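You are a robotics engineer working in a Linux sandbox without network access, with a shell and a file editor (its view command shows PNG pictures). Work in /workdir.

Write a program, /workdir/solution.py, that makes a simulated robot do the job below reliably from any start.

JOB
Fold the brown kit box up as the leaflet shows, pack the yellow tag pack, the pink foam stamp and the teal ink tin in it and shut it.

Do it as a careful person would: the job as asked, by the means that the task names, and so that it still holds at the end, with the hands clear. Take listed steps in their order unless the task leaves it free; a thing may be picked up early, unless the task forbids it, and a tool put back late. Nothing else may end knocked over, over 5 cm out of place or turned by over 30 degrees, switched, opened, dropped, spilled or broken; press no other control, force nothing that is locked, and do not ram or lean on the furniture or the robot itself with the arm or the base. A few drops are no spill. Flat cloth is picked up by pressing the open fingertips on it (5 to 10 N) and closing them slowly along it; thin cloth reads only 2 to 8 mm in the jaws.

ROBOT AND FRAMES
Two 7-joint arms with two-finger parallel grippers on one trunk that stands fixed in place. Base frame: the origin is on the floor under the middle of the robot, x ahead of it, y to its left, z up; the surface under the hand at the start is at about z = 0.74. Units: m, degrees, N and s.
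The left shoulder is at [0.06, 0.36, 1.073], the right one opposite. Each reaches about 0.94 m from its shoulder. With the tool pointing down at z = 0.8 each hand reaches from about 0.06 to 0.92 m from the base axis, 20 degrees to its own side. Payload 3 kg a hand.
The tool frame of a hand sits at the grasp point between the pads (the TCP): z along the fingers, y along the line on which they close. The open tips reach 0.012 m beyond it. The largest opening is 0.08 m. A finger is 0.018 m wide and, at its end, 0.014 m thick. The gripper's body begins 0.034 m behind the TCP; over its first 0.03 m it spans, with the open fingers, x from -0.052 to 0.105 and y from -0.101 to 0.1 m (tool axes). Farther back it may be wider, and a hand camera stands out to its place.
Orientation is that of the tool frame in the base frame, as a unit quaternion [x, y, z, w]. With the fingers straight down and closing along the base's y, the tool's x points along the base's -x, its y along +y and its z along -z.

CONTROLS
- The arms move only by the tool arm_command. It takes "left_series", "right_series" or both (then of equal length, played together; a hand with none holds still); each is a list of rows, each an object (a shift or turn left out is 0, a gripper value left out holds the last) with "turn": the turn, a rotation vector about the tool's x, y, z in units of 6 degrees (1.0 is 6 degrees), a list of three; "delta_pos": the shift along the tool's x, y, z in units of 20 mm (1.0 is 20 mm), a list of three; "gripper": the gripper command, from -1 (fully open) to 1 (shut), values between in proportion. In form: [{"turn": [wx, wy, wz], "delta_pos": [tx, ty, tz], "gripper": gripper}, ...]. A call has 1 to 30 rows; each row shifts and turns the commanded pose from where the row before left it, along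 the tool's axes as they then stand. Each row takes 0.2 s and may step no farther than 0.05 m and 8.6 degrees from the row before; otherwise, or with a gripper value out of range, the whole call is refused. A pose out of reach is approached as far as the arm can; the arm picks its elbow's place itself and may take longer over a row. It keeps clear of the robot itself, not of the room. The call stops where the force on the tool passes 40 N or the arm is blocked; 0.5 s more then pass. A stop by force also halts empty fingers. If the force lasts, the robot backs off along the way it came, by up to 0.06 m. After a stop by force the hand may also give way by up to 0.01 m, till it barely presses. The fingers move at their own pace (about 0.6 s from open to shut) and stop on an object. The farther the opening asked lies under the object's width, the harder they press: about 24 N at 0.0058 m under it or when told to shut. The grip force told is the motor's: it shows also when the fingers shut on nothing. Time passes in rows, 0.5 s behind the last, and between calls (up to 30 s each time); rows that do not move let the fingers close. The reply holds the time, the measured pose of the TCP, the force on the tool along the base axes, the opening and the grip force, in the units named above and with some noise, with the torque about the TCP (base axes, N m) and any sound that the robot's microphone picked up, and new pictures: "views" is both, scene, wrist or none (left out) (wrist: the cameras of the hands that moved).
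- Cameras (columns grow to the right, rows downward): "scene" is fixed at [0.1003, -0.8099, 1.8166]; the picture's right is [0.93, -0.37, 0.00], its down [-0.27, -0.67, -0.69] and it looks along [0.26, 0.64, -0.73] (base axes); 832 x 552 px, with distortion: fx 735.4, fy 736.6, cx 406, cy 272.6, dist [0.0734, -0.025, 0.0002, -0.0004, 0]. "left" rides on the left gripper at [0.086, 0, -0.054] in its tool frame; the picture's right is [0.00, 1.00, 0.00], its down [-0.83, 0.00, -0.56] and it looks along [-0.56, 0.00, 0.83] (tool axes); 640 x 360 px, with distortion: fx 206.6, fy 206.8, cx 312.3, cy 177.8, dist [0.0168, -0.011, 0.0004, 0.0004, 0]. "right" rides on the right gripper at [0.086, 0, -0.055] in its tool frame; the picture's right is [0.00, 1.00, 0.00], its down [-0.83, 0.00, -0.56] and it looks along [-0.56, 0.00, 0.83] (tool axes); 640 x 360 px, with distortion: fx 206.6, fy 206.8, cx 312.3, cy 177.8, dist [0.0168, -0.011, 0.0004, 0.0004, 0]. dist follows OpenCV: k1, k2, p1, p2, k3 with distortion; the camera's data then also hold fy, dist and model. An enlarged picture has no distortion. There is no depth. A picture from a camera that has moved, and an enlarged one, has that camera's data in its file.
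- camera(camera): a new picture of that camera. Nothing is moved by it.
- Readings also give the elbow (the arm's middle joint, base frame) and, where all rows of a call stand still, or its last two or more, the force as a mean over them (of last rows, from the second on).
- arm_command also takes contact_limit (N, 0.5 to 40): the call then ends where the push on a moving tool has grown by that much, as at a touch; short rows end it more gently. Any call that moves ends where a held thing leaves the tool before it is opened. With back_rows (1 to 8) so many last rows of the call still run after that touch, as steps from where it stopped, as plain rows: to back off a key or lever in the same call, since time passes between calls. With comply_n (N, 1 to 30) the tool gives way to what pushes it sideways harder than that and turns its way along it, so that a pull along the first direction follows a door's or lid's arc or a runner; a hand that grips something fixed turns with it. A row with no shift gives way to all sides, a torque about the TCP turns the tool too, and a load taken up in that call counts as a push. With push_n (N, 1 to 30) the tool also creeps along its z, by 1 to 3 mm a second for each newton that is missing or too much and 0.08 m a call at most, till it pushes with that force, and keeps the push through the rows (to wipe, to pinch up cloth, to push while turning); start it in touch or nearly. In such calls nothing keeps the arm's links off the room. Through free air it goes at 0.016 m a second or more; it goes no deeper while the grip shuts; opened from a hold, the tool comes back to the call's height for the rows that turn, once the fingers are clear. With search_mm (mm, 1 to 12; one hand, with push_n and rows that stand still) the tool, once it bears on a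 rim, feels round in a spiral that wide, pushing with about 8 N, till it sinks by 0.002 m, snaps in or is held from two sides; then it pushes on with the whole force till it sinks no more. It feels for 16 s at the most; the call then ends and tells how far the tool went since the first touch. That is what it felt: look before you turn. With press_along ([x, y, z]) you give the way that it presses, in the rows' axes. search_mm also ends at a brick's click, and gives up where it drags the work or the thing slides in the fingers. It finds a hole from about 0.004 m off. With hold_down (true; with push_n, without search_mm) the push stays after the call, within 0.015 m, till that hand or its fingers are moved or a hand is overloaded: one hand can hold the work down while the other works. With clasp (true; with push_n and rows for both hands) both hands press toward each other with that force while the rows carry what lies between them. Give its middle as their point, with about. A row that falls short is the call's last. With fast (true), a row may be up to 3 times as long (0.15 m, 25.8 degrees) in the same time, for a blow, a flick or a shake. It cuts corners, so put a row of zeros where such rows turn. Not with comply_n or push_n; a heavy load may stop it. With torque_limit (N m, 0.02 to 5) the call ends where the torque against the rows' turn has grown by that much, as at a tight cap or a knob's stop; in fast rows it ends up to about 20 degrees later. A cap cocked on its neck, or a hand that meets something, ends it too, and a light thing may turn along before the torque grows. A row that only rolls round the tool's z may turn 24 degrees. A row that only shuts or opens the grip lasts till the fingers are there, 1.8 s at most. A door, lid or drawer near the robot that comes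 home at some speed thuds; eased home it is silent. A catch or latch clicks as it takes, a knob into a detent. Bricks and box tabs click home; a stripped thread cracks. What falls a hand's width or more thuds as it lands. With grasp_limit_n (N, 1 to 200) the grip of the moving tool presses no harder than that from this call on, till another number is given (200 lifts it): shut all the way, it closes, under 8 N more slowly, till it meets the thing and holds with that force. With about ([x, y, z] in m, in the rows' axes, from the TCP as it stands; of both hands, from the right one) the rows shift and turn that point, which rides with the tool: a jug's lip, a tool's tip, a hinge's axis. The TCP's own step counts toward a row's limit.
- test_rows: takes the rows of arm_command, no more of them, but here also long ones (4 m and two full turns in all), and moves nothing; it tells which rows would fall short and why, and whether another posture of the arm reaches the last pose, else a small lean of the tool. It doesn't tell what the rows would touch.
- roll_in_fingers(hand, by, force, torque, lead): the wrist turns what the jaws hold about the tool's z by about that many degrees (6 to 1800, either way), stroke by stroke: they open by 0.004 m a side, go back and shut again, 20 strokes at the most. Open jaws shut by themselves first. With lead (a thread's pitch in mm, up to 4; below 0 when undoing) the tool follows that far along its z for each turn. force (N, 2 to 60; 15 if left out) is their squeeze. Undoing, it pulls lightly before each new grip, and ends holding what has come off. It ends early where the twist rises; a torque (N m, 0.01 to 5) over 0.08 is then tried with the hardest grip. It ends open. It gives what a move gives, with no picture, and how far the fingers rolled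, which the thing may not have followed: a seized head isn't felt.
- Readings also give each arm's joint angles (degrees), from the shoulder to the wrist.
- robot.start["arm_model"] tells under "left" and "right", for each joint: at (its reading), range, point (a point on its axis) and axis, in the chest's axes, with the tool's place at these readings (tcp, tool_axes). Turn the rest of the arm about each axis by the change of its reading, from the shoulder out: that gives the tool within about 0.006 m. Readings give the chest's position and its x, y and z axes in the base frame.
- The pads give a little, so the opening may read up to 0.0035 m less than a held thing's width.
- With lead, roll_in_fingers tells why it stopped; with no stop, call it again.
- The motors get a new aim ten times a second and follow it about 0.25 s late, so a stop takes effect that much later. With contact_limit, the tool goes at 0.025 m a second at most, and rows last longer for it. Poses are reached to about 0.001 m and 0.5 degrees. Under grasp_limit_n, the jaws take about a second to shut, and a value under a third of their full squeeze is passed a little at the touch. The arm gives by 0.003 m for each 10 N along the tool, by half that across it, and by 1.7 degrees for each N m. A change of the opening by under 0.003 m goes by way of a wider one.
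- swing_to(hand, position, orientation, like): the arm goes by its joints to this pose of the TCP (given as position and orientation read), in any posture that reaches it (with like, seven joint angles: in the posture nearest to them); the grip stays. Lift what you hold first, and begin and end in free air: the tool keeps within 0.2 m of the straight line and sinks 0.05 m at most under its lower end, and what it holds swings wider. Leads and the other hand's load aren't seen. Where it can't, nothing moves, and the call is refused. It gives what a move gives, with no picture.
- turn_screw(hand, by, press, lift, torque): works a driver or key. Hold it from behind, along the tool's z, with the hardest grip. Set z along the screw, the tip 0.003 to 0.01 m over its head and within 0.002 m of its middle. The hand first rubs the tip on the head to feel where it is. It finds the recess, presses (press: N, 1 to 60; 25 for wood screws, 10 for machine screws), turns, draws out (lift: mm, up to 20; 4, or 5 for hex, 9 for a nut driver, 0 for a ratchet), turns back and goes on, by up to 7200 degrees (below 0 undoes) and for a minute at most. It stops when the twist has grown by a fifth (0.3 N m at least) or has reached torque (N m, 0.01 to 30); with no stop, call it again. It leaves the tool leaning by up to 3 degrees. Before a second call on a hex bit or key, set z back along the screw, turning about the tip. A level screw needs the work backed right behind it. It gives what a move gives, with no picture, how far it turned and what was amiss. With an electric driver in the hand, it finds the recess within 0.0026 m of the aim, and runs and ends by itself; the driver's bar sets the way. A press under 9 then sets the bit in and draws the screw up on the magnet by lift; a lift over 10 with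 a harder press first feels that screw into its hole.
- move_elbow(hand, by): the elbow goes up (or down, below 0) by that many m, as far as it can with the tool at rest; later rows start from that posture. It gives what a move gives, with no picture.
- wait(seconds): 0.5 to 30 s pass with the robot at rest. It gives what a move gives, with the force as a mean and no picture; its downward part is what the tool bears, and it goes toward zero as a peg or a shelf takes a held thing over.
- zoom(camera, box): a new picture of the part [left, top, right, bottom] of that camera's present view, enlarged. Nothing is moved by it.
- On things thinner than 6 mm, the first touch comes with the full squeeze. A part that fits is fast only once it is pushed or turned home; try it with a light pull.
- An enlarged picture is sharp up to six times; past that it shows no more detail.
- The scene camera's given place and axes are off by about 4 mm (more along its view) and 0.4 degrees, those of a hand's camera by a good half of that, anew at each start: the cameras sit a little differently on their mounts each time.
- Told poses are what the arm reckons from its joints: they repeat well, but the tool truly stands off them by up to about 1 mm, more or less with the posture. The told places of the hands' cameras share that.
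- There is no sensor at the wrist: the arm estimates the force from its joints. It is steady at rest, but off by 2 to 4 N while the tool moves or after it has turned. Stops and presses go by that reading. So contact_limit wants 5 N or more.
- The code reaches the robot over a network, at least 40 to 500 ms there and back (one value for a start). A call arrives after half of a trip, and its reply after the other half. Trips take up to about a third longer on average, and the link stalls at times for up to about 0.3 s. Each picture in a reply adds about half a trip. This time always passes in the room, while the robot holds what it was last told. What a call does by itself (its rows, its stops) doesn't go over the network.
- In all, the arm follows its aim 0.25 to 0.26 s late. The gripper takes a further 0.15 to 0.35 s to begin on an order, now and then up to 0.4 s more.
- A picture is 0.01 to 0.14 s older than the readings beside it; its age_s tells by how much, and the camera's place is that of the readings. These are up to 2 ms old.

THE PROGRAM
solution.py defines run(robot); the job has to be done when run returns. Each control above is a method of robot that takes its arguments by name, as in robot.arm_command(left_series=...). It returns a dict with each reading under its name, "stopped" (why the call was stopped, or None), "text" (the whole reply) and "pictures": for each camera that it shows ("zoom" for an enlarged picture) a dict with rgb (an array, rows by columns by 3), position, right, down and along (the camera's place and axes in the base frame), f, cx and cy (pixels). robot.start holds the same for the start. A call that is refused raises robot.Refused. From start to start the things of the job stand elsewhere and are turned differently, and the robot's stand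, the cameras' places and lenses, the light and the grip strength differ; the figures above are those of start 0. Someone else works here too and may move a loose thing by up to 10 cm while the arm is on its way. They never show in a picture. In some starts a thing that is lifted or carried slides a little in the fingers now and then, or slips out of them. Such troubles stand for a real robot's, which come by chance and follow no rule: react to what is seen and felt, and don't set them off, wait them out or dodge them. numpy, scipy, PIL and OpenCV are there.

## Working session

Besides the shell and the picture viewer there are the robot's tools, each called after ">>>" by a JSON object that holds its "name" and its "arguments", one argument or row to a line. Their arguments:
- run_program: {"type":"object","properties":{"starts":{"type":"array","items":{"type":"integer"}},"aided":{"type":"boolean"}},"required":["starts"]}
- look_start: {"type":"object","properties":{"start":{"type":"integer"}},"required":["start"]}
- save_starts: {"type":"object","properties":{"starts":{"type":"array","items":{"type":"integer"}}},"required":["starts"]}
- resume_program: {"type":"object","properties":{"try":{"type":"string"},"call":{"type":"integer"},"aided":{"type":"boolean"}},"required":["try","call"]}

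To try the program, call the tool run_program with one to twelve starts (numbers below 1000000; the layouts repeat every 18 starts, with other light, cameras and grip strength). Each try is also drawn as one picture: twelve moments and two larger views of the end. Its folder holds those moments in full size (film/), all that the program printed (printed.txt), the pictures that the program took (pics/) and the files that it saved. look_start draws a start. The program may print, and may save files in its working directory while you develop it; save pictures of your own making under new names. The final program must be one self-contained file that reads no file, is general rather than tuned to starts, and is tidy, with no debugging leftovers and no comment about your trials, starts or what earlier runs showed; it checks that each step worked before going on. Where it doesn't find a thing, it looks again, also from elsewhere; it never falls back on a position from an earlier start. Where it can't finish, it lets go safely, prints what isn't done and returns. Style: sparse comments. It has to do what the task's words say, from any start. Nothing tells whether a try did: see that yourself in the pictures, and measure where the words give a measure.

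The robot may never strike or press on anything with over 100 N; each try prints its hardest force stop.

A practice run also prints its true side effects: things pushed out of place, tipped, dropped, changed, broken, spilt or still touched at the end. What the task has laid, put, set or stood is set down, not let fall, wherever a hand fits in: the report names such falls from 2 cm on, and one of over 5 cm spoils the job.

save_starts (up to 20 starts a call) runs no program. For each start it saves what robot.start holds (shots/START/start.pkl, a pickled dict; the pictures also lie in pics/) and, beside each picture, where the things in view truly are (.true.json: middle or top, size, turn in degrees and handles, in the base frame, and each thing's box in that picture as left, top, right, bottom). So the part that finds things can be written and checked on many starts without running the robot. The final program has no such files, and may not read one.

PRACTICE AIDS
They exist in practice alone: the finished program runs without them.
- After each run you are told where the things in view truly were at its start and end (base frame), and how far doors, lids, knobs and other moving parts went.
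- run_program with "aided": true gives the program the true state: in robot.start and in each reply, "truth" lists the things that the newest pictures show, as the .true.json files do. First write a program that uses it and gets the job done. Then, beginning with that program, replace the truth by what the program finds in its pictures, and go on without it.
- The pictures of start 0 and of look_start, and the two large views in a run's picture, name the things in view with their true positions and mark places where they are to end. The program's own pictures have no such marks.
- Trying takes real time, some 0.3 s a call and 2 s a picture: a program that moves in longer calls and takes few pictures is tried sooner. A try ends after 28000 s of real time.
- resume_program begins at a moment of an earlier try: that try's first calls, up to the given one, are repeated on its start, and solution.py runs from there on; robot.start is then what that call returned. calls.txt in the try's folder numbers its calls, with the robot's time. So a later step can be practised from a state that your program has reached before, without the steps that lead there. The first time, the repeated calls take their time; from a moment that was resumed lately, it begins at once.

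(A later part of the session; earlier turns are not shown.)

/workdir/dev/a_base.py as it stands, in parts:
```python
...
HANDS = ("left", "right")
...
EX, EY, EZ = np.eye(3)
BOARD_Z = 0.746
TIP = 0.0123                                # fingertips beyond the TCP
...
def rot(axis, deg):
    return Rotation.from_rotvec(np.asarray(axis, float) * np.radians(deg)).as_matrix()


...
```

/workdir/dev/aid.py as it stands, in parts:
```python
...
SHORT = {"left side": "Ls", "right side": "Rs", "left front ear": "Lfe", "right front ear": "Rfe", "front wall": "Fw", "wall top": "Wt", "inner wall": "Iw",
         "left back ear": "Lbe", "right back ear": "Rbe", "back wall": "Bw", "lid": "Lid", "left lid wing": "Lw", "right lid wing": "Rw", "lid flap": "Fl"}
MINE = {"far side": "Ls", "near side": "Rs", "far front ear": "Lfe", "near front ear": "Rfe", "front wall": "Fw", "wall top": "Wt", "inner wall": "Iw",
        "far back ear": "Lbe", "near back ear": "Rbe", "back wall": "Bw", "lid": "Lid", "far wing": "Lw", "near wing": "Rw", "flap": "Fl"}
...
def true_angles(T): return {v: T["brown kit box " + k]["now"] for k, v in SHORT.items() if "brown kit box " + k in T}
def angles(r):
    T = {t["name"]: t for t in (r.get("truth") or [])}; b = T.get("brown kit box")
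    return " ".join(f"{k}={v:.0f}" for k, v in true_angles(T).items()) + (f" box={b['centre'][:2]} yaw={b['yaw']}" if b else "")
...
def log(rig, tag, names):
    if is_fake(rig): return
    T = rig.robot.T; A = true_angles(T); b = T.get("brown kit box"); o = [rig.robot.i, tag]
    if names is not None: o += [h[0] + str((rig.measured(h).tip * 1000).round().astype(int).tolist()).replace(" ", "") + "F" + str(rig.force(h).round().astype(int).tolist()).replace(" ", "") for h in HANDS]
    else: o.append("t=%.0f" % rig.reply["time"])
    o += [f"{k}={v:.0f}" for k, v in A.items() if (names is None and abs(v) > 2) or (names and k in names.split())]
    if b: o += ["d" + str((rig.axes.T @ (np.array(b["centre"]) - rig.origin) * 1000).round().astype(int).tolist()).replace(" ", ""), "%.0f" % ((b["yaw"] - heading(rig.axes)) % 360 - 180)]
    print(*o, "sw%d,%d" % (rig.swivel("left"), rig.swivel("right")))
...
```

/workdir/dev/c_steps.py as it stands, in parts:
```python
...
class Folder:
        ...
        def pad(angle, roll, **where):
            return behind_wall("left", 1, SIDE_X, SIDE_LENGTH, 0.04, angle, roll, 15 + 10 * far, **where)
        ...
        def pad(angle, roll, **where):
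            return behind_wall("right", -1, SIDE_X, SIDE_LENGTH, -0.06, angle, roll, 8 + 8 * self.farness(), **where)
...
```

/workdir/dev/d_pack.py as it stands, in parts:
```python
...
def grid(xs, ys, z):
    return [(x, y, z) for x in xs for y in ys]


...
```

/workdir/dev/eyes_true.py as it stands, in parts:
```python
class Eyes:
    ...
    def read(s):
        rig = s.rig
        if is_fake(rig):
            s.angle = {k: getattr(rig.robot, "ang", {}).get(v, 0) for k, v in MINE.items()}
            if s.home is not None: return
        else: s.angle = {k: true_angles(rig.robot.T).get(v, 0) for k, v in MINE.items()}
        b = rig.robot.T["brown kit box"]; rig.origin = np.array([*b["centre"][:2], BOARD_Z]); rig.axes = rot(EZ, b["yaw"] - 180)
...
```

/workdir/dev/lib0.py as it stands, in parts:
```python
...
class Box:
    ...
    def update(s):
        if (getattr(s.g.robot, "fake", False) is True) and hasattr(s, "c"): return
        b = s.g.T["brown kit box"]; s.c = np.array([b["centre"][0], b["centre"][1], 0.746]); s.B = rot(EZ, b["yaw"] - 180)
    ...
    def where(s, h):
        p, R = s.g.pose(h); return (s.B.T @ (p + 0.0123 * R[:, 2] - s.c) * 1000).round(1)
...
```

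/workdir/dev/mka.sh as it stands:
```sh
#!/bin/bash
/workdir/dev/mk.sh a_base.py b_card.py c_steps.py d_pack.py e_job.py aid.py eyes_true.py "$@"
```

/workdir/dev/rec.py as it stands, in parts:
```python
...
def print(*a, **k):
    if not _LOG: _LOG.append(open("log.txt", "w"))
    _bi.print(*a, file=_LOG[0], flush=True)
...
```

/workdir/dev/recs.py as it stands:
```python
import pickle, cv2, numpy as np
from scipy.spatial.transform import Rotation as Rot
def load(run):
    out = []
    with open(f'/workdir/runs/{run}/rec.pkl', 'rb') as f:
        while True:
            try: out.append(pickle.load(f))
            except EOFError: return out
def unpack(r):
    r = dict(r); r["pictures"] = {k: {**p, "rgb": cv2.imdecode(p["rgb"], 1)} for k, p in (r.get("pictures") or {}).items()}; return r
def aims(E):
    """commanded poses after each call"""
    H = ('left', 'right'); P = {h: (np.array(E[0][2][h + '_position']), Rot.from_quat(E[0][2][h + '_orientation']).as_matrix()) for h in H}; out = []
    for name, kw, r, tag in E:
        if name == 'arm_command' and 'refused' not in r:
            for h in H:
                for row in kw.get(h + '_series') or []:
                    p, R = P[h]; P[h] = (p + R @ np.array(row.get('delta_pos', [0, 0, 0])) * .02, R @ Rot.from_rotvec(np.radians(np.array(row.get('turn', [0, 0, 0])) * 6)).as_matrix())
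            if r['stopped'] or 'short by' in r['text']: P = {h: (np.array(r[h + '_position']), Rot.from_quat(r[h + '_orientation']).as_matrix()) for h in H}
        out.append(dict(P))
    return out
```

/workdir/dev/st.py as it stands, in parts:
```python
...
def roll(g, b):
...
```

View /tmp/s1.png

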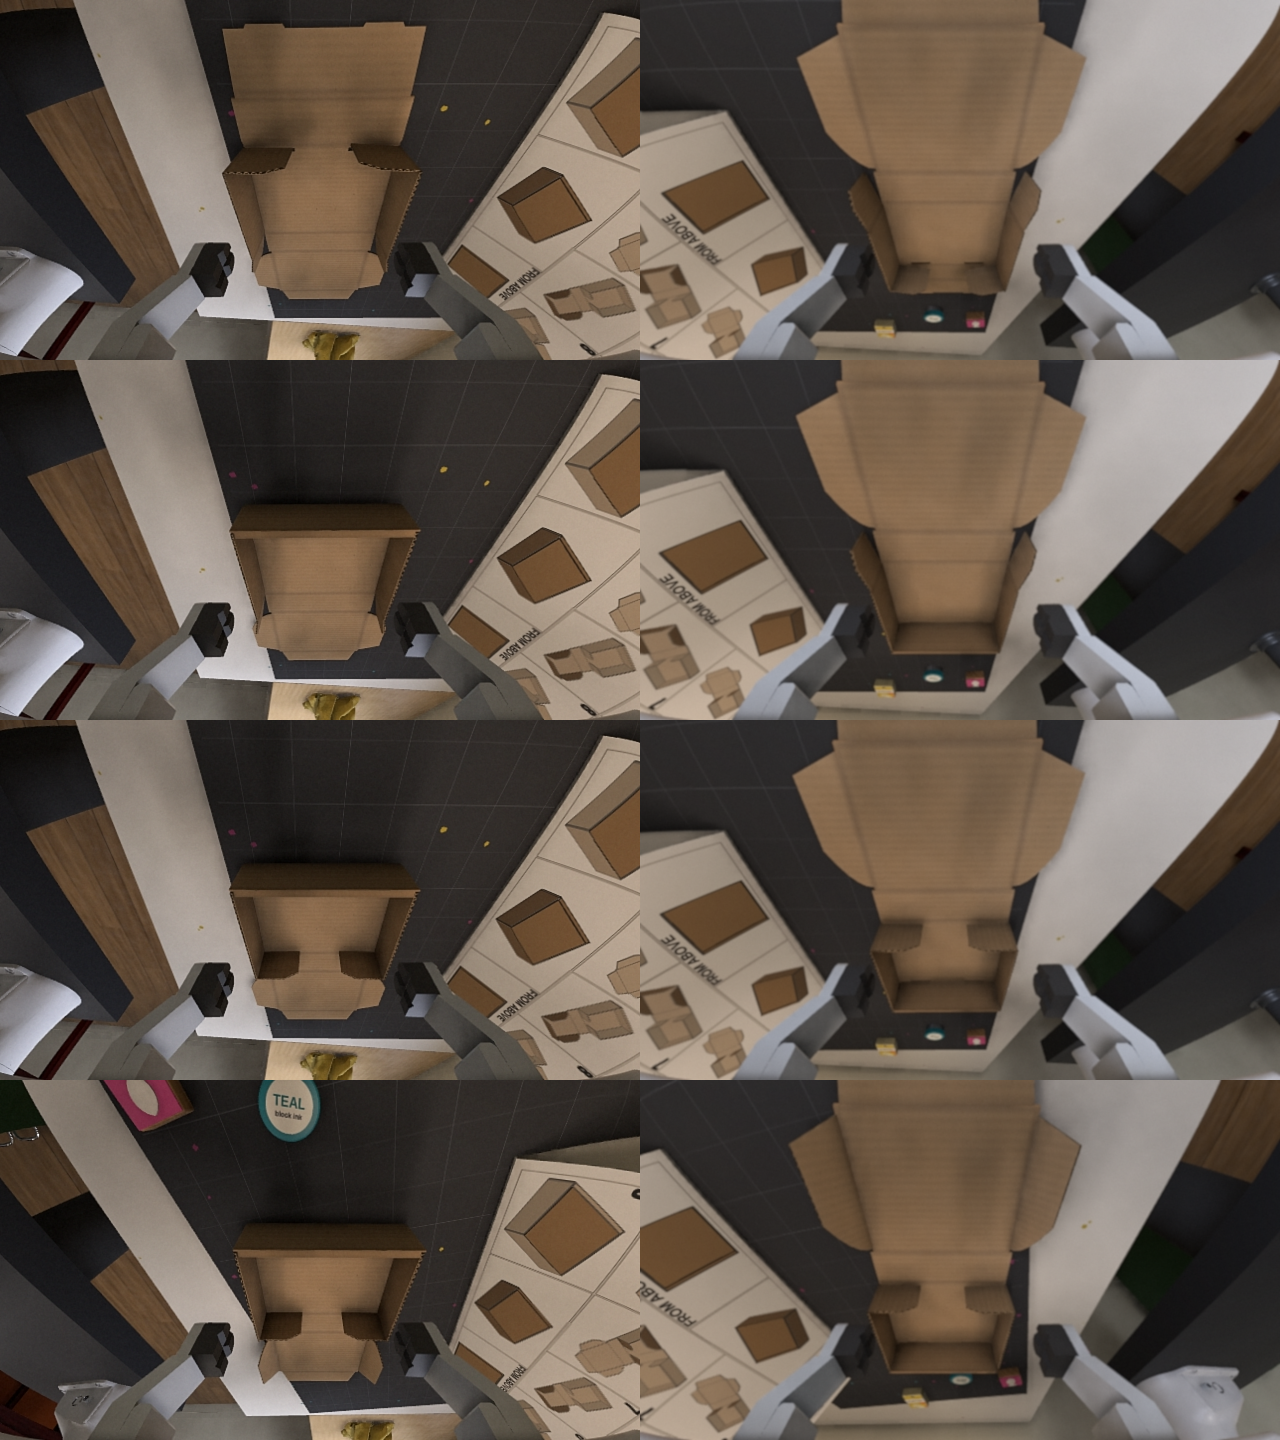

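View /tmp/s.png

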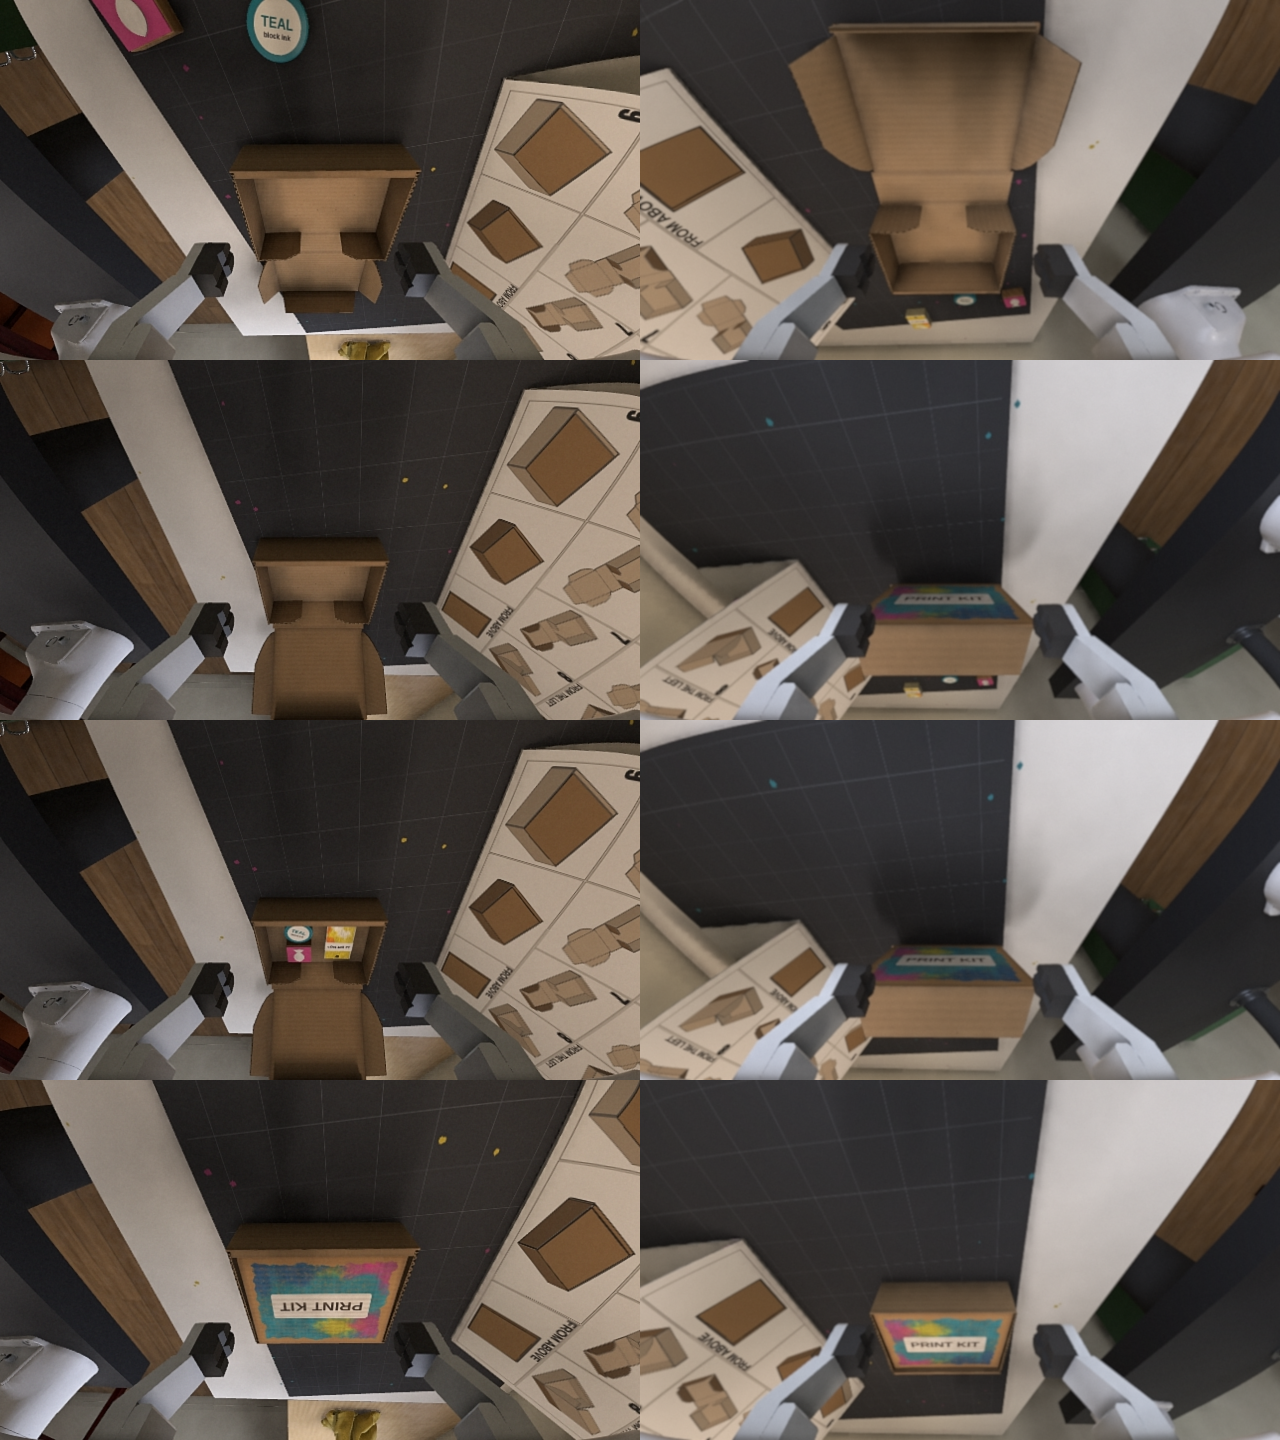

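>>> {"name": "save_starts", "arguments": {
  "starts": [100,101,102,103,104,105,106,107,108,109,110,111,112,113,114,115,116,117,118,119]
}}

```text
shots/100: start.pkl, pics/000_scene.true.json, pics/000_right.true.json, pics/000_left.true.json
shots/101: start.pkl, pics/000_scene.true.json, pics/000_right.true.json, pics/000_left.true.json
shots/102: start.pkl, pics/000_scene.true.json, pics/000_right.true.json, pics/000_left.true.json
shots/103: start.pkl, pics/000_scene.true.json, pics/000_right.true.json, pics/000_left.true.json
shots/104: start.pkl, pics/000_scene.true.json, pics/000_right.true.json, pics/000_left.true.json
shots/105: start.pkl, pics/000_scene.true.json, pics/000_right.true.json, pics/000_left.true.json
shots/106: start.pkl, pics/000_scene.true.json, pics/000_right.true.json, pics/000_left.true.json
shots/107: start.pkl, pics/000_scene.true.json, pics/000_right.true.json, pics/000_left.true.json
shots/108: start.pkl, pics/000_scene.true.json, pics/000_right.true.json, pics/000_left.true.json
shots/109: start.pkl, pics/000_scene.true.json, pics/000_right.true.json, pics/000_left.true.json
shots/110: start.pkl, pics/000_scene.true.json, pics/000_right.true.json, pics/000_left.true.json
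shots/111: start.pkl, pics/000_scene.true.json, pics/000_right.true.json, pics/000_left.true.json
shots/112: start.pkl, pics/000_scene.true.json, pics/000_right.true.json, pics/000_left.true.json
shots/113: start.pkl, pics/000_scene.true.json, pics/000_right.true.json, pics/000_left.true.json
shots/114: start.pkl, pics/000_scene.true.json, pics/000_right.true.json, pics/000_left.true.json
shots/115: start.pkl, pics/000_scene.true.json, pics/000_right.true.json, pics/000_left.true.json
shots/116: start.pkl, pics/000_scene.true.json, pics/000_right.true.json, pics/000_left.true.json
shots/117: start.pkl, pics/000_scene.true.json, pics/000_right.true.json, pics/000_left.true.json
shots/118: start.pkl, pics/000_scene.true.json, pics/000_right.true.json, pics/000_left.true.json
shots/119: start.pkl, pics/000_scene.true.json, pics/000_right.true.json, pics/000_left.true.json
```

```bash
cd /workdir/dev; cat fake.py | head -40; python3 - <<'E'
from recs import *
E=load('052_start8')
for t in E[226][2]['truth']: print({k:v for k,v in t.items() if k not in('box','moves','shut_open')})
print({k:(v if k!='rgb' else 0) for k,v in E[226][2]['pictures']['left'].items()})
E
```

```text
"""kinematic stand-in for the robot: python3 fake.py [layouts]"""
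import sys, pickle, json, glob, io, contextlib, importlib.util
from arm import *
from lib0 import rot, EZ
import plan
def truth(n):
    T = {}
    for f in glob.glob(f'/workdir/shots/{n}/pics/*.true.json'):
        d = json.load(open(f))
        for t in (d if isinstance(d, list) else d.get('things', d.get('truth'))): T[t['name']] = t
    return T
def swivel(q):
    F = fk(q); w = F[4][0] - SH; w /= np.linalg.norm(w); n = np.cross([0, 0, 1], w); n /= np.linalg.norm(n); e = F[3][0] - SH
    return np.degrees(np.arctan2(-(e @ n), e @ np.cross(w, n)))
def set_swivel(q, a):
    p, R = fk(q)[7]; q = np.array(q, float)
    for _ in range(200):
        d = a - swivel(q)
        if abs(d) < 0.5: break
        nv = np.linalg.svd(jac(fk(q)))[2][-1]; nv = nv / np.abs(nv).max()
        s = (swivel(q + 0.1 * nv) - swivel(q)) / 0.1
        q2 = q + nv * np.clip(d / s, -2, 2)
        if (q2 > HI).any() or (q2 < LO).any(): break
        q, _ = follow("right", q2, p, R)
    return q
class Fake:
    fake = True
    class Refused(Exception): pass
    def __init__(s, n, gaps=True):
        s.start = pickle.load(open(f'/workdir/shots/{n}/start.pkl', 'rb')); T = truth(n); s.start['truth'] = list(T.values()); s.T = T
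        b = T['brown kit box']; s.B = rot(EZ, b['yaw'] - 180); s.c = np.array([*b['centre'][:2], .746])
        s.q = {h: np.array(s.start[h + '_joint angles'], float) for h in ('left', 'right')}
        s.P = {h: (np.array(s.start[h + '_position']), Rot.from_quat(s.start[h + '_orientation']).as_matrix()) for h in s.q}
        s.wall = .645 if n in (1, 4, 8) else .6 if n in (3, 12, 14, 16) else .54; s.w = {h: .08 for h in s.q}; s.t = 0; s.tag = 'start'; s.stats = {}; s.gaps = gaps
        s.leaf = {"leaf": np.array([[.165 + d + .51 * z, y, z] for z in (0, .265) for y in (-.23, .19) for d in (0, .004)])}
    def reply(s):
        r = {'stopped': None, 'text': 'heard: click' * (s.tag == 'front wall'), 'time': s.t, 'pictures': {}, 'truth': []}
        for h in s.q:
            e = fk(s.q[h])[3][0]
            r.update({h + '_position': s.P[h][0].tolist(), h + '_orientation': Rot.from_matrix(s.P[h][1]).as_quat().tolist(), h + '_force': [0, 0, 0], h + '_wrist_torque': [0, 0, 0],
{'name': 'brown kit box', 'centre': [0.599, -0.077, 0.747], 'size': [0.183, 0.163, 0.003], 'yaw': -177.0, 'tilt': 0, 'foot_top_z': [0.746, 0.749]}
{'name': 'yellow tag pack', 'centre': [0.696, 0.382, 0.755], 'size': [0.048, 0.085, 0.018], 'yaw': -174.0, 'tilt': 0, 'foot_top_z': [0.746, 0.764]}
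{'name': 'brown kit box inside', 'top': [0.599, -0.078, 0.749], 'size': [0.156, 0.126], 'yaw': -177.0}
{'name': 'pink foam stamp', 'centre': [0.468, 0.268, 0.756], 'size': [0.045, 0.045, 0.02], 'yaw': -74.0, 'tilt': 0, 'foot_top_z': [0.746, 0.766]}
{'name': 'teal ink tin', 'centre': [0.578, 0.252, 0.756], 'size': [0.048, 0.048, 0.021], 'yaw': -10.0, 'tilt': 0, 'foot_top_z': [0.746, 0.767]}
{'name': 'brown kit box lid flap', 'centre': [0.609, -0.271, 0.918], 'handles': [[0.608, -0.259, 0.926]], 'axis': [-1.0, -0.05, 0.0], 'pivot': [0.609, -0.289, 0.905], 'now': 92.3}
{'name': 'brown kit box lid', 'centre': [0.607, -0.244, 0.844], 'axis': [-1.0, -0.05, 0.0], 'pivot': [0.605, -0.198, 0.783], 'now': 11.2}
{'name': 'brown kit box wall top', 'centre': [0.595, 0.002, 0.801], 'axis': [1.0, 0.05, 0.0], 'pivot': [0.595, 0.005, 0.8], 'now': 82.7}
{'name': 'brown kit box right lid wing', 'centre': [0.508, -0.237, 0.857], 'handles': [[0.498, -0.235, 0.875]], 'axis': [-0.03, 0.6, -0.8], 'pivot': [0.52, -0.248, 0.844], 'now': 53.4}
{'name': 'brown kit box left lid wing', 'centre': [0.706, -0.228, 0.857], 'handles': [[0.716, -0.224, 0.875]], 'axis': [0.03, -0.6, 0.8], 'pivot': [0.694, -0.239, 0.844], 'now': 52.9}
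{'name': 'brown kit box front wall', 'centre': [0.595, 0.005, 0.774], 'axis': [1.0, 0.05, 0.0], 'pivot': [0.595, 0.005, 0.747], 'now': 89.5}
{'name': 'brown kit box back wall', 'centre': [0.604, -0.178, 0.765], 'axis': [-1.0, -0.05, 0.0], 'pivot': [0.603, -0.158, 0.747], 'now': 41.9}
{'name': 'brown kit box right side', 'centre': [0.507, -0.081, 0.774], 'axis': [-0.05, 1.0, 0.0], 'pivot': [0.507, -0.081, 0.747], 'now': 90.0}
{'name': 'brown kit box left side', 'centre': [0.69, -0.072, 0.774], 'axis': [0.05, -1.0, 0.0], 'pivot': [0.69, -0.072, 0.747], 'now': 89.7}
{'name': 'brown kit box right back ear', 'centre': [0.541, -0.157, 0.774], 'handles': [[0.563, -0.155, 0.77]], 'axis': [0.0, 0.0, 1.0], 'pivot': [0.511, -0.159, 0.775], 'now': 92.3}
{'name': 'brown kit box left back ear', 'centre': [0.665, -0.151, 0.774], 'handles': [[0.642, -0.151, 0.764]], 'axis': [0.0, 0.0, -1.0], 'pivot': [0.694, -0.15, 0.775], 'now': 91.7}
{'position': array([0.5736, 0.2018, 1.0073]), 'right': array([ 0.9987,  0.0521, -0.0016]), 'down': array([ 0.0423, -0.7922,  0.6088]), 'along': array([ 0.0305, -0.6079, -0.7933]), 'f': 206.6, 'cx': 312.3, 'cy': 177.8, 'fy': 206.8, 'dist': array([ 0.0168, -0.011 ,  0.0004,  0.0004,  0.    ]), 'model': 'radial', 'age_s': 0.027, 'rgb': 0}
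```

```bash
cd /workdir/dev
python3 - <<'E'
import re
s=open('a_base.py').read()
s=s.replace("    return Rotation.from_rotvec(np.asarray(axis, float) * np.radians(deg)).as_matrix()","    return cv2.Rodrigues(np.asarray(axis, float) * np.radians(deg))[0]")
open('a_base.py','w').write(s)
E
cat > b_card.py <<'E'


# ---------------------------------------------------------------- the box

HALF = 0.0015                               # half the card's thickness; the creases lie at this height
SIDE_X, SIDE_LENGTH, EAR_Y = 0.0914, 0.0535, 0.078
FRONT_Y, FRONT_HALF, FRONT_CHAIN = 0.0818, 0.089, 0.1147
BACK_Y, WALL, LID = -0.0815, 0.053, 0.153
WING_X, WING, FLAP_Y, FLAP = 0.0874, 0.0453, -0.2875, 0.0475

Panel = namedtuple("Panel", "parent outward crease outline")


def panel(parent, outward, crease, half, flip=None):
    """Outlines are in mm: of a paired panel, to be flipped; else the +X half of a symmetric one."""
    half = np.array(half) / 1000
    return Panel(parent, outward, crease, np.r_[half, half[::-1] * (-1, 1)] if flip is None else half * flip)


PANELS = {"base": panel(None, EY, 0, [(91.4, -81.5), (91.4, 81.8)]),
          "front wall": panel("base", EY, FRONT_Y, [(91.4, 81.8), (93.3, 86), (93.3, 134.8)]),
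          "wall top": panel("front wall", EY, 0.1348, [(88.5, 134.8), (88.3, 141.4)]),
          "inner wall": panel("wall top", EY, 0.1414, [(88.3, 141.4), (86, 193.4), (68, 193.4), (66, 196.4), (35, 196.4), (33, 193.4)]),
          "back wall": panel("base", -EY, -BACK_Y, [(91.8, -134.6), (91.8, -81.5)]),
          "lid": panel("back wall", -EY, 0.1346, [(87.4, -287.5), (87.4, -134.6)]),
          "flap": panel("lid", -EY, -FLAP_Y, [(70, -335), (82, -291), (82, -287.5)])}
for _end, _x in (("far", 1), ("near", -1)):
    PANELS[f"{_end} side"] = panel("base", _x * EX, SIDE_X, [(91.4, -78), (145, -78), (145, 78), (91.4, 78)], (_x, 1))
    PANELS[f"{_end} wing"] = panel("lid", _x * EX, WING_X, [(87.4, -283), (132.7, -266), (132.7, -192), (123.5, -174), (115, -160),
                                                            (105, -150), (96.5, -144.5), (87.4, -142.5)], (_x, 1))
    for _ear, _y in (("front", 1), ("back", -1)):
        PANELS[f"{_end} {_ear} ear"] = panel(f"{_end} side", _y * EY, EAR_Y, [(95.5, 78), (143, 78), (143, 119), (133, 139), (95.5, 139)], (_x, _y))
HINGES = list(PANELS)[1:]
E
cat > f_eyes.py <<'E'


# ---------------------------------------------------------------- seeing

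PRINT = len(PANELS) + 1                     # label of the print on the lid's outside


def draw_blank():
    """The flat blank as a picture of panel numbers, 1 mm a pixel."""
    labels = np.zeros((700, 320), np.uint8)
    for label, part in enumerate(PANELS.values(), 1):
        cv2.fillPoly(labels, [np.int32((part.outline * 1000 + (160, 350)) * 16)], label, shift=4)
    return labels


def edge_points(outline, spacing=0.005):
    """Points along an outline and their outward normals."""
    points, normals = [], []
    turn = np.sign(cv2.contourArea(np.float32(outline), True))
    for a, b in zip(outline, np.roll(outline, -1, 0)):
        count = int(np.linalg.norm(b - a) / spacing)
        for i in range(count):
            points.append(a + (b - a) * (i + 0.5) / count)
            normals.append(turn * np.array([b[1] - a[1], a[0] - b[0]]) / np.linalg.norm(b - a))
    return np.pad(points, ((0, 0), (0, 1))), np.pad(normals, ((0, 0), (0, 1)))


BLANK = draw_blank()
EDGES = [edge_points(part.outline) for part in PANELS.values()]


def fold_up(state):
    """Where each panel's mid-plane lies in the base frame; state: x, y, yaw and the hinge angles."""
    frames = {"base": (rot(EZ, state[2]), np.array([state[0], state[1], BOARD_Z + HALF]))}
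    for name, angle in zip(HINGES, state[3:]):
        parent, outward, crease, _ = PANELS[name]
        (R, t), turn = frames[parent], rot((outward[1], -outward[0], 0), angle)
        frames[name] = R @ turn, t + crease * R @ (outward - turn @ outward)
    return list(frames.values())


def cast(frames, eye, rays):
    """The number of the panel that each ray meets first, or 0."""
    depth, labels = np.full(len(rays), np.inf), np.zeros(len(rays), int)
    for label, (name, (R, t)) in enumerate(zip(PANELS, frames), 1):
        o, d = (eye - t) @ R, rays @ R
        s = -o[2] / np.where(d[:, 2] == 0, 1e-9, d[:, 2])
        x, y = 1000 * (o[0] + s * d[:, 0]), 1000 * (o[1] + s * d[:, 1])
        hit = (s > 0) & (s < depth) & (BLANK[np.clip(y + 350.5, 0, 699).astype(int), np.clip(x + 160.5, 0, 319).astype(int)] == label)
        depth[hit], labels[hit] = s[hit], label
        if name == "lid" and o[2] < 0:
            labels[hit & (abs(x) < 78) & (abs(y + 211) < 67)] = PRINT
    return labels


class View:
    """A hand camera's picture without its distortion. `mount` corrects the camera's told place and turn."""

    def __init__(self, picture, hand, width, mount):
        self.hand, self.mount = hand, mount
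        self.told = np.array(picture["position"]), np.array([picture[axis] for axis in ("right", "down", "along")]).T
        self.focal, self.centre = np.array([picture["f"], picture.get("fy", picture["f"])]), np.array([picture["cx"], picture["cy"]])
        K = np.r_[np.c_[np.diag(self.focal), self.centre], [EZ]]
        self.rgb = cv2.GaussianBlur(cv2.undistort(np.float32(picture["rgb"]), K, np.array(picture["dist"])), (0, 0), 0.7)
        self.free = self.clear_of_fingers(width)
        dark = self.free & (self.rgb[..., 1] <= np.percentile(self.rgb[self.free, 1], 25))
        logs = np.log(self.rgb + 4)
        self.shade = logs[..., 1]
        self.tint = logs[..., ::2] - logs[..., 1:2]
        self.tint -= np.median(self.tint[dark], 0)
        red, blue = self.tint[..., 0], self.tint[..., 1]
        self.card = np.clip((red - blue - 0.22) / 0.14, 0, 1) * (red > 0.06) * (red < 0.5) * (blue < -0.05) * (blue > -0.65)

    def clear_of_fingers(self, width):
        free = np.zeros(self.rgb.shape[:2], np.uint8)
        free[4:-4, 4:-4] = 1
        for side in (1, -1):
            finger = grid((-.011, .011), side * (width / 2 + np.array([-.002, .016])), .003)
            finger += grid((-.016, .022), side * (width / 2 + np.array([0, .04])), -.05)
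            q = (np.array(finger) - (0.086, 0, -0.055 - TIP)) @ np.array([EY, (-0.829, 0, -0.559), (-0.559, 0, 0.829)]).T
            cv2.fillConvexPoly(free, cv2.convexHull(np.int32(q[:, :2] / q[:, 2:] * self.focal + self.centre)), 0)
        return free > 0

    def camera(self, mount=None):
        mount = self.mount if mount is None else mount
        return self.told[0] + self.told[1] @ mount[:3], self.told[1] @ rot(mount[3:], 1)

    def project(self, points, mount=None):
        eye, R = self.camera(mount)
        q = (points - eye) @ R
        return q[..., :2] / np.maximum(q[..., 2:], 1e-3) * self.focal + self.centre

    def rays(self, pixels):
        eye, R = self.camera()
        return eye, np.c_[(pixels - self.centre) / self.focal, np.ones(len(pixels))] @ R.T

    def sample(self, image, pixels):
        return cv2.remap(np.float32(image), np.float32(pixels).reshape(len(pixels), -1, 2), None, cv2.INTER_LINEAR).reshape(*pixels.shape[:-1], *image.shape[2:])

    def focus(self, state, margin):
        """Choose the pixels round the box that `misfit` compares."""
        corners = np.concatenate([np.pad(part.outline, ((0, 0), (0, 1))) @ R.T + t for part, (R, t) in zip(PANELS.values(), fold_up(state))])
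        near = np.zeros(self.free.shape, np.uint8)
        around = corners[:, None] + margin * np.r_[np.eye(3), -np.eye(3)[:2]]
        cv2.fillConvexPoly(near, cv2.convexHull(np.int32(self.project(around.reshape(-1, 3)).clip(-3000, 3000))), 1)
        v, u = np.nonzero(near & self.free)
        keep = (v % 3 == 0) & ((u + 2 * v // 3) % 5 == 0)
        self.chosen = self.rays(np.c_[u, v][keep]), self.card[v, u][keep], self.shade[v, u][keep]

    def misfit(self, frames):
        """Counts card where there should be none, the reverse, and uneven light within a panel."""
        rays, card, shade = self.chosen
        labels = cast(frames, *rays)
        face = (labels > 0) & (labels < PRINT)
        mean = np.bincount(labels, card * shade) / (np.bincount(labels, card) + 1e-6)
        return np.where(face, 1 - card + 0.7 * card * np.minimum(abs(shade - mean[labels]) / 0.4, 1), card).sum()

    def find_steps(self, pixels, normals, reach):
        """How far along each normal the colour changes most, and whether it is a clear step."""
        offsets = np.arange(-reach - 1, reach + 1.1, 0.5)
        line = pixels[:, None] + offsets[:, None] * normals[:, None]
        along = normals[:, None, ::-1] * (1, -1)
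        colours = sum(self.sample(self.rgb, line + k * along) for k in (-1.5, 0, 1.5)) / 3
        slope = np.linalg.norm(colours[:, 2:] - colours[:, :-2], axis=2)
        best = (slope * np.exp(-0.5 * (offsets[1:-1] / reach) ** 2))[:, 1:-1].argmax(1) + 1
        a, b, c = (slope[np.arange(len(best)), best + k] for k in (-1, 0, 1))
        peak = (b >= np.maximum(a, c)) & (b > 5) & (self.sample(self.free, line).min(1) > 0.99)
        return offsets[best + 1] + 0.25 * (a - c) / np.minimum(a - 2 * b + c, -1e-6), peak

    def match_edges(self, frames, reach):
        """Pair the model's edges that stand out in this view with colour steps in the picture."""
        eye, parts = self.camera()[0], []
        for index, ((R, t), (points, normals)) in enumerate(zip(frames, EDGES)):
            toward = (eye - t) @ R - points
            rim_seen = (toward * normals).sum(1) > 0
            points = points + np.outer(np.sign(toward[:, 2]) * np.where(rim_seen, RIM, HALF), EZ)
            pixels, beside, ahead = (self.project((points + 0.001 * way) @ R.T + t) for way in (0, normals, np.cross(normals, EZ)))
            across = (ahead - pixels)[:, ::-1] * (1, -1)
            across /= np.linalg.norm(across, axis=1, keepdims=True) + 1e-9
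            across *= np.sign(((beside - pixels) * across).sum(1, keepdims=True))
            parts.append((np.full(len(points), index), points, pixels, across, np.linalg.norm(ahead - pixels, axis=1)))
        index, points, pixels, across, spacing = map(np.concatenate, zip(*parts))
        inside, outside = (cast(frames, *self.rays(pixels + k * across)) for k in (-3, 4))
        upward = np.array([R[:, 2] for R, _ in frames])
        bent = abs((upward[index] * upward[np.minimum(outside, PRINT - 1) - 1]).sum(1)) < 0.7
        offset, clear = self.find_steps(pixels, across, reach)
        keep = clear & (inside == index + 1) & ((outside == 0) | bent & (outside < PRINT) & INNER)
        weight = np.sqrt(np.minimum(spacing, 1)) * np.where(outside == 0, 1, 0.4)
        return index[keep], points[keep], across[keep], ((pixels * across).sum(1) + offset)[keep], weight[keep]
RIM, INNER = 0.0, True


def edge_errors(view, match, frames, mount):
    index, points, across, target, weight = match
    Rs, ts = map(np.array, zip(*frames))
    pixels = view.project(np.einsum("nij,nj->ni", Rs[index], points) + ts[index], mount)
    return weight * ((pixels * across).sum(1) - target)


def fit_edges(views, state, spread, mounts=None):
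    """Fit the state, and the cameras' mounts if given, to the edges; `spread` tells how far each value may stray."""
    mounts = mounts or {}
    start = np.concatenate([state] + [np.zeros(6) for _ in mounts])
    scale = np.concatenate([spread] + [(0.002, 0.002, 0.002, 0.25, 0.25, 0.25) for _ in mounts])
    step = np.concatenate([np.zeros(len(state)), *mounts.values()]) / scale

    def unpack(step):
        values = start + step * scale
        return values[:len(state)], dict(zip(mounts, values[len(state):].reshape(-1, 6)))

    def errors(step):
        state, tried = unpack(step)
        frames = fold_up(state)
        error = np.concatenate([edge_errors(view, match, frames, tried.get(view.hand)) for view, match in zip(views, matches)])
        return np.r_[np.arctan(error) / 1.5, step]
    for reach in (6, 4, 3):
        frames = fold_up(unpack(step)[0])
        matches = [view.match_edges(frames, reach) for view in views]
        fit = least_squares(errors, step, method="lm", max_nfev=8 * len(step), diff_step=None)
        step = fit.x
        for hand, mount in unpack(step)[1].items():
            mounts[hand][:] = mount
    return unpack(step)[0], fit.fun[:-len(step)], matches


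def fit_regions(views, state, hinges, stride):
    """Coarse fit: slide the box about and try each of these hinges over its whole range."""
    def cost(state):
        frames = fold_up(state)
        return sum(view.misfit(frames) for view in views)

    def slide(state, stride):
        least = cost(state)
        while stride > 0.0015:
            tries = [state + np.pad(sign * stride * way, (0, len(HINGES))) for way in np.diag([1, 1, 250]) for sign in (1, -1)]
            costs = [cost(tried) for tried in tries]
            if min(costs) < least:
                state, least = tries[np.argmin(costs)], min(costs)
            else:
                stride /= 2
        return state
    for view in views:
        view.focus(state, 0.05 + 3 * stride)
    state = slide(state, stride)
    for hinge in hinges:
        k = 3 + HINGES.index(hinge)
        tries = [state] + [np.r_[state[:k], angle, state[k + 1:]] for angle in range(-20 if "ear" in hinge else 0, 125, 6)]
        state = min(tries, key=lambda tried: cost(tried) + min(0.3 * abs(tried[k] - state[k]), 10))
    state = slide(state, 0.002)
    return state, cost(state)
E
cat > vlib.py <<'E'
"""vision bench helpers"""
import sys, pickle, json, glob, time
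from recs import load, unpack
src = "".join(open('/workdir/dev/' + f).read() for f in ("a_base.py", "b_card.py", "c_steps.py", "d_pack.py", "f_eyes.py", "aid.py"))
exec(compile(src, "all", "exec"))
def true_state(T):
    A = true_angles(T); b = T['brown kit box']; st = np.array([*b['centre'][:2], (b['yaw'] % 360) - 180] + [A.get(MINE[h], 0) for h in HINGES], float)
    name = {v: k for k, v in SHORT.items()}; ref = {}
    for i, h in enumerate(HINGES):
        t = T.get('brown kit box ' + name[MINE[h]]); p = PANELS[h]
        if t is None or 'ear' in h or 'wing' in h: continue
        ref[i + 1] = (p.outward * p.crease, np.array(t['pivot']))
    def err(x):
        F = fold_up(np.r_[x, st[3:]]); return np.concatenate([(F[k][0] @ a + F[k][1] - b_)[:2] for k, (a, b_) in ref.items()] + [x[:2] - st[:2], [(x[2] - st[2]) * .001]])
    st[:3] = least_squares(err, st[:3]).x
    return st
def surveys(run):
    E = load(run); out = []; T = {}; R = {}
    for i, (n, kw, r, tag) in enumerate(E):
        R.update(r)
        for t in r.get('truth') or []: T[t['name']] = t
        if r.get('pictures'): out.append((i, tag, unpack(dict(R)), dict(T)))
    return out
def views_of(r, mounts, hands=HANDS): return [View(r['pictures'][h], h, r[h + '_width'], mounts[h]) for h in hands if h in r['pictures']]
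def draw(view, state, match=None, z=2):
    im = cv2.resize(view.rgb.clip(0, 255).astype(np.uint8), None, fx=z, fy=z, interpolation=cv2.INTER_CUBIC); F = fold_up(state)
    im[cv2.resize(view.free.astype(np.uint8), None, fx=z, fy=z) == 0] //= 2
    P = lambda p: tuple(np.int32((np.array(p) + .5) * z * 16 - 8).tolist())
    for part, (R, t) in zip(PANELS.values(), F):
        uv = view.project(np.pad(part.outline, ((0, 0), (0, 1))) @ R.T + t).clip(-3000, 3000)
        for a, b in zip(uv, np.roll(uv, -1, 0)): cv2.line(im, P(a), P(b), (0, 160, 255), 1, cv2.LINE_AA, 4)
    if match is not None and len(match[0]):
        index, points, across, target, w = match; Rs, ts = map(np.array, zip(*F)); px = view.project(np.einsum("nij,nj->ni", Rs[index], points) + ts[index])
        e = target - (px * across).sum(1)
        for p, a, d in zip(px, across, e): cv2.circle(im, P(p + a * d), 24, (0, 255, 0) if abs(d) < 1 else (255, 0, 0), -1, cv2.LINE_AA, 4)
    return im
def save(ims, cols=1, path='/tmp/s.png'):
    ims = list(ims) + [ims[0] * 0] * (-len(ims) % cols)
    cv2.imwrite(path, np.vstack([np.hstack(ims[i:i + cols]) for i in range(0, len(ims), cols)])[..., ::-1])
def shot(n):
    S = pickle.load(open(f'/workdir/shots/{n}/start.pkl', 'rb')); T = {}
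    for f in glob.glob(f'/workdir/shots/{n}/pics/*.true.json'):
        for t in json.load(open(f))['things']: T[t['name']] = t
    return S, T
FLAT = np.r_[.02, .02, 5, np.full(14, .5)]
E
cat > t.py <<'E'
from vlib import *
S = surveys('052_start8'); M = {h: np.zeros(6) for h in HANDS}
st = true_state(S[0][3]); print(st[:3])
V = views_of(S[0][2], M) + views_of(S[1][2], M)
t0=time.time(); s, e, m = fit_edges(V, st, FLAT, M); print(time.time()-t0, s[:3], M, e.std(), len(e))
save([draw(V[k], s, m[k]) for k in (1, 2)])
E
python3 t.py
```

```text
[ 0.6542 -0.0093  9.4622]
0.30432963371276855 [ 0.6548 -0.0097  9.7807] {'left': array([-0.0001, -0.0003,  0.0011, -0.0539,  0.1325,  0.0509]), 'right': array([-0.0004, -0.0011,  0.0003,  0.168 ,  0.1372, -0.1025])} 0.15552158960079793 733
```

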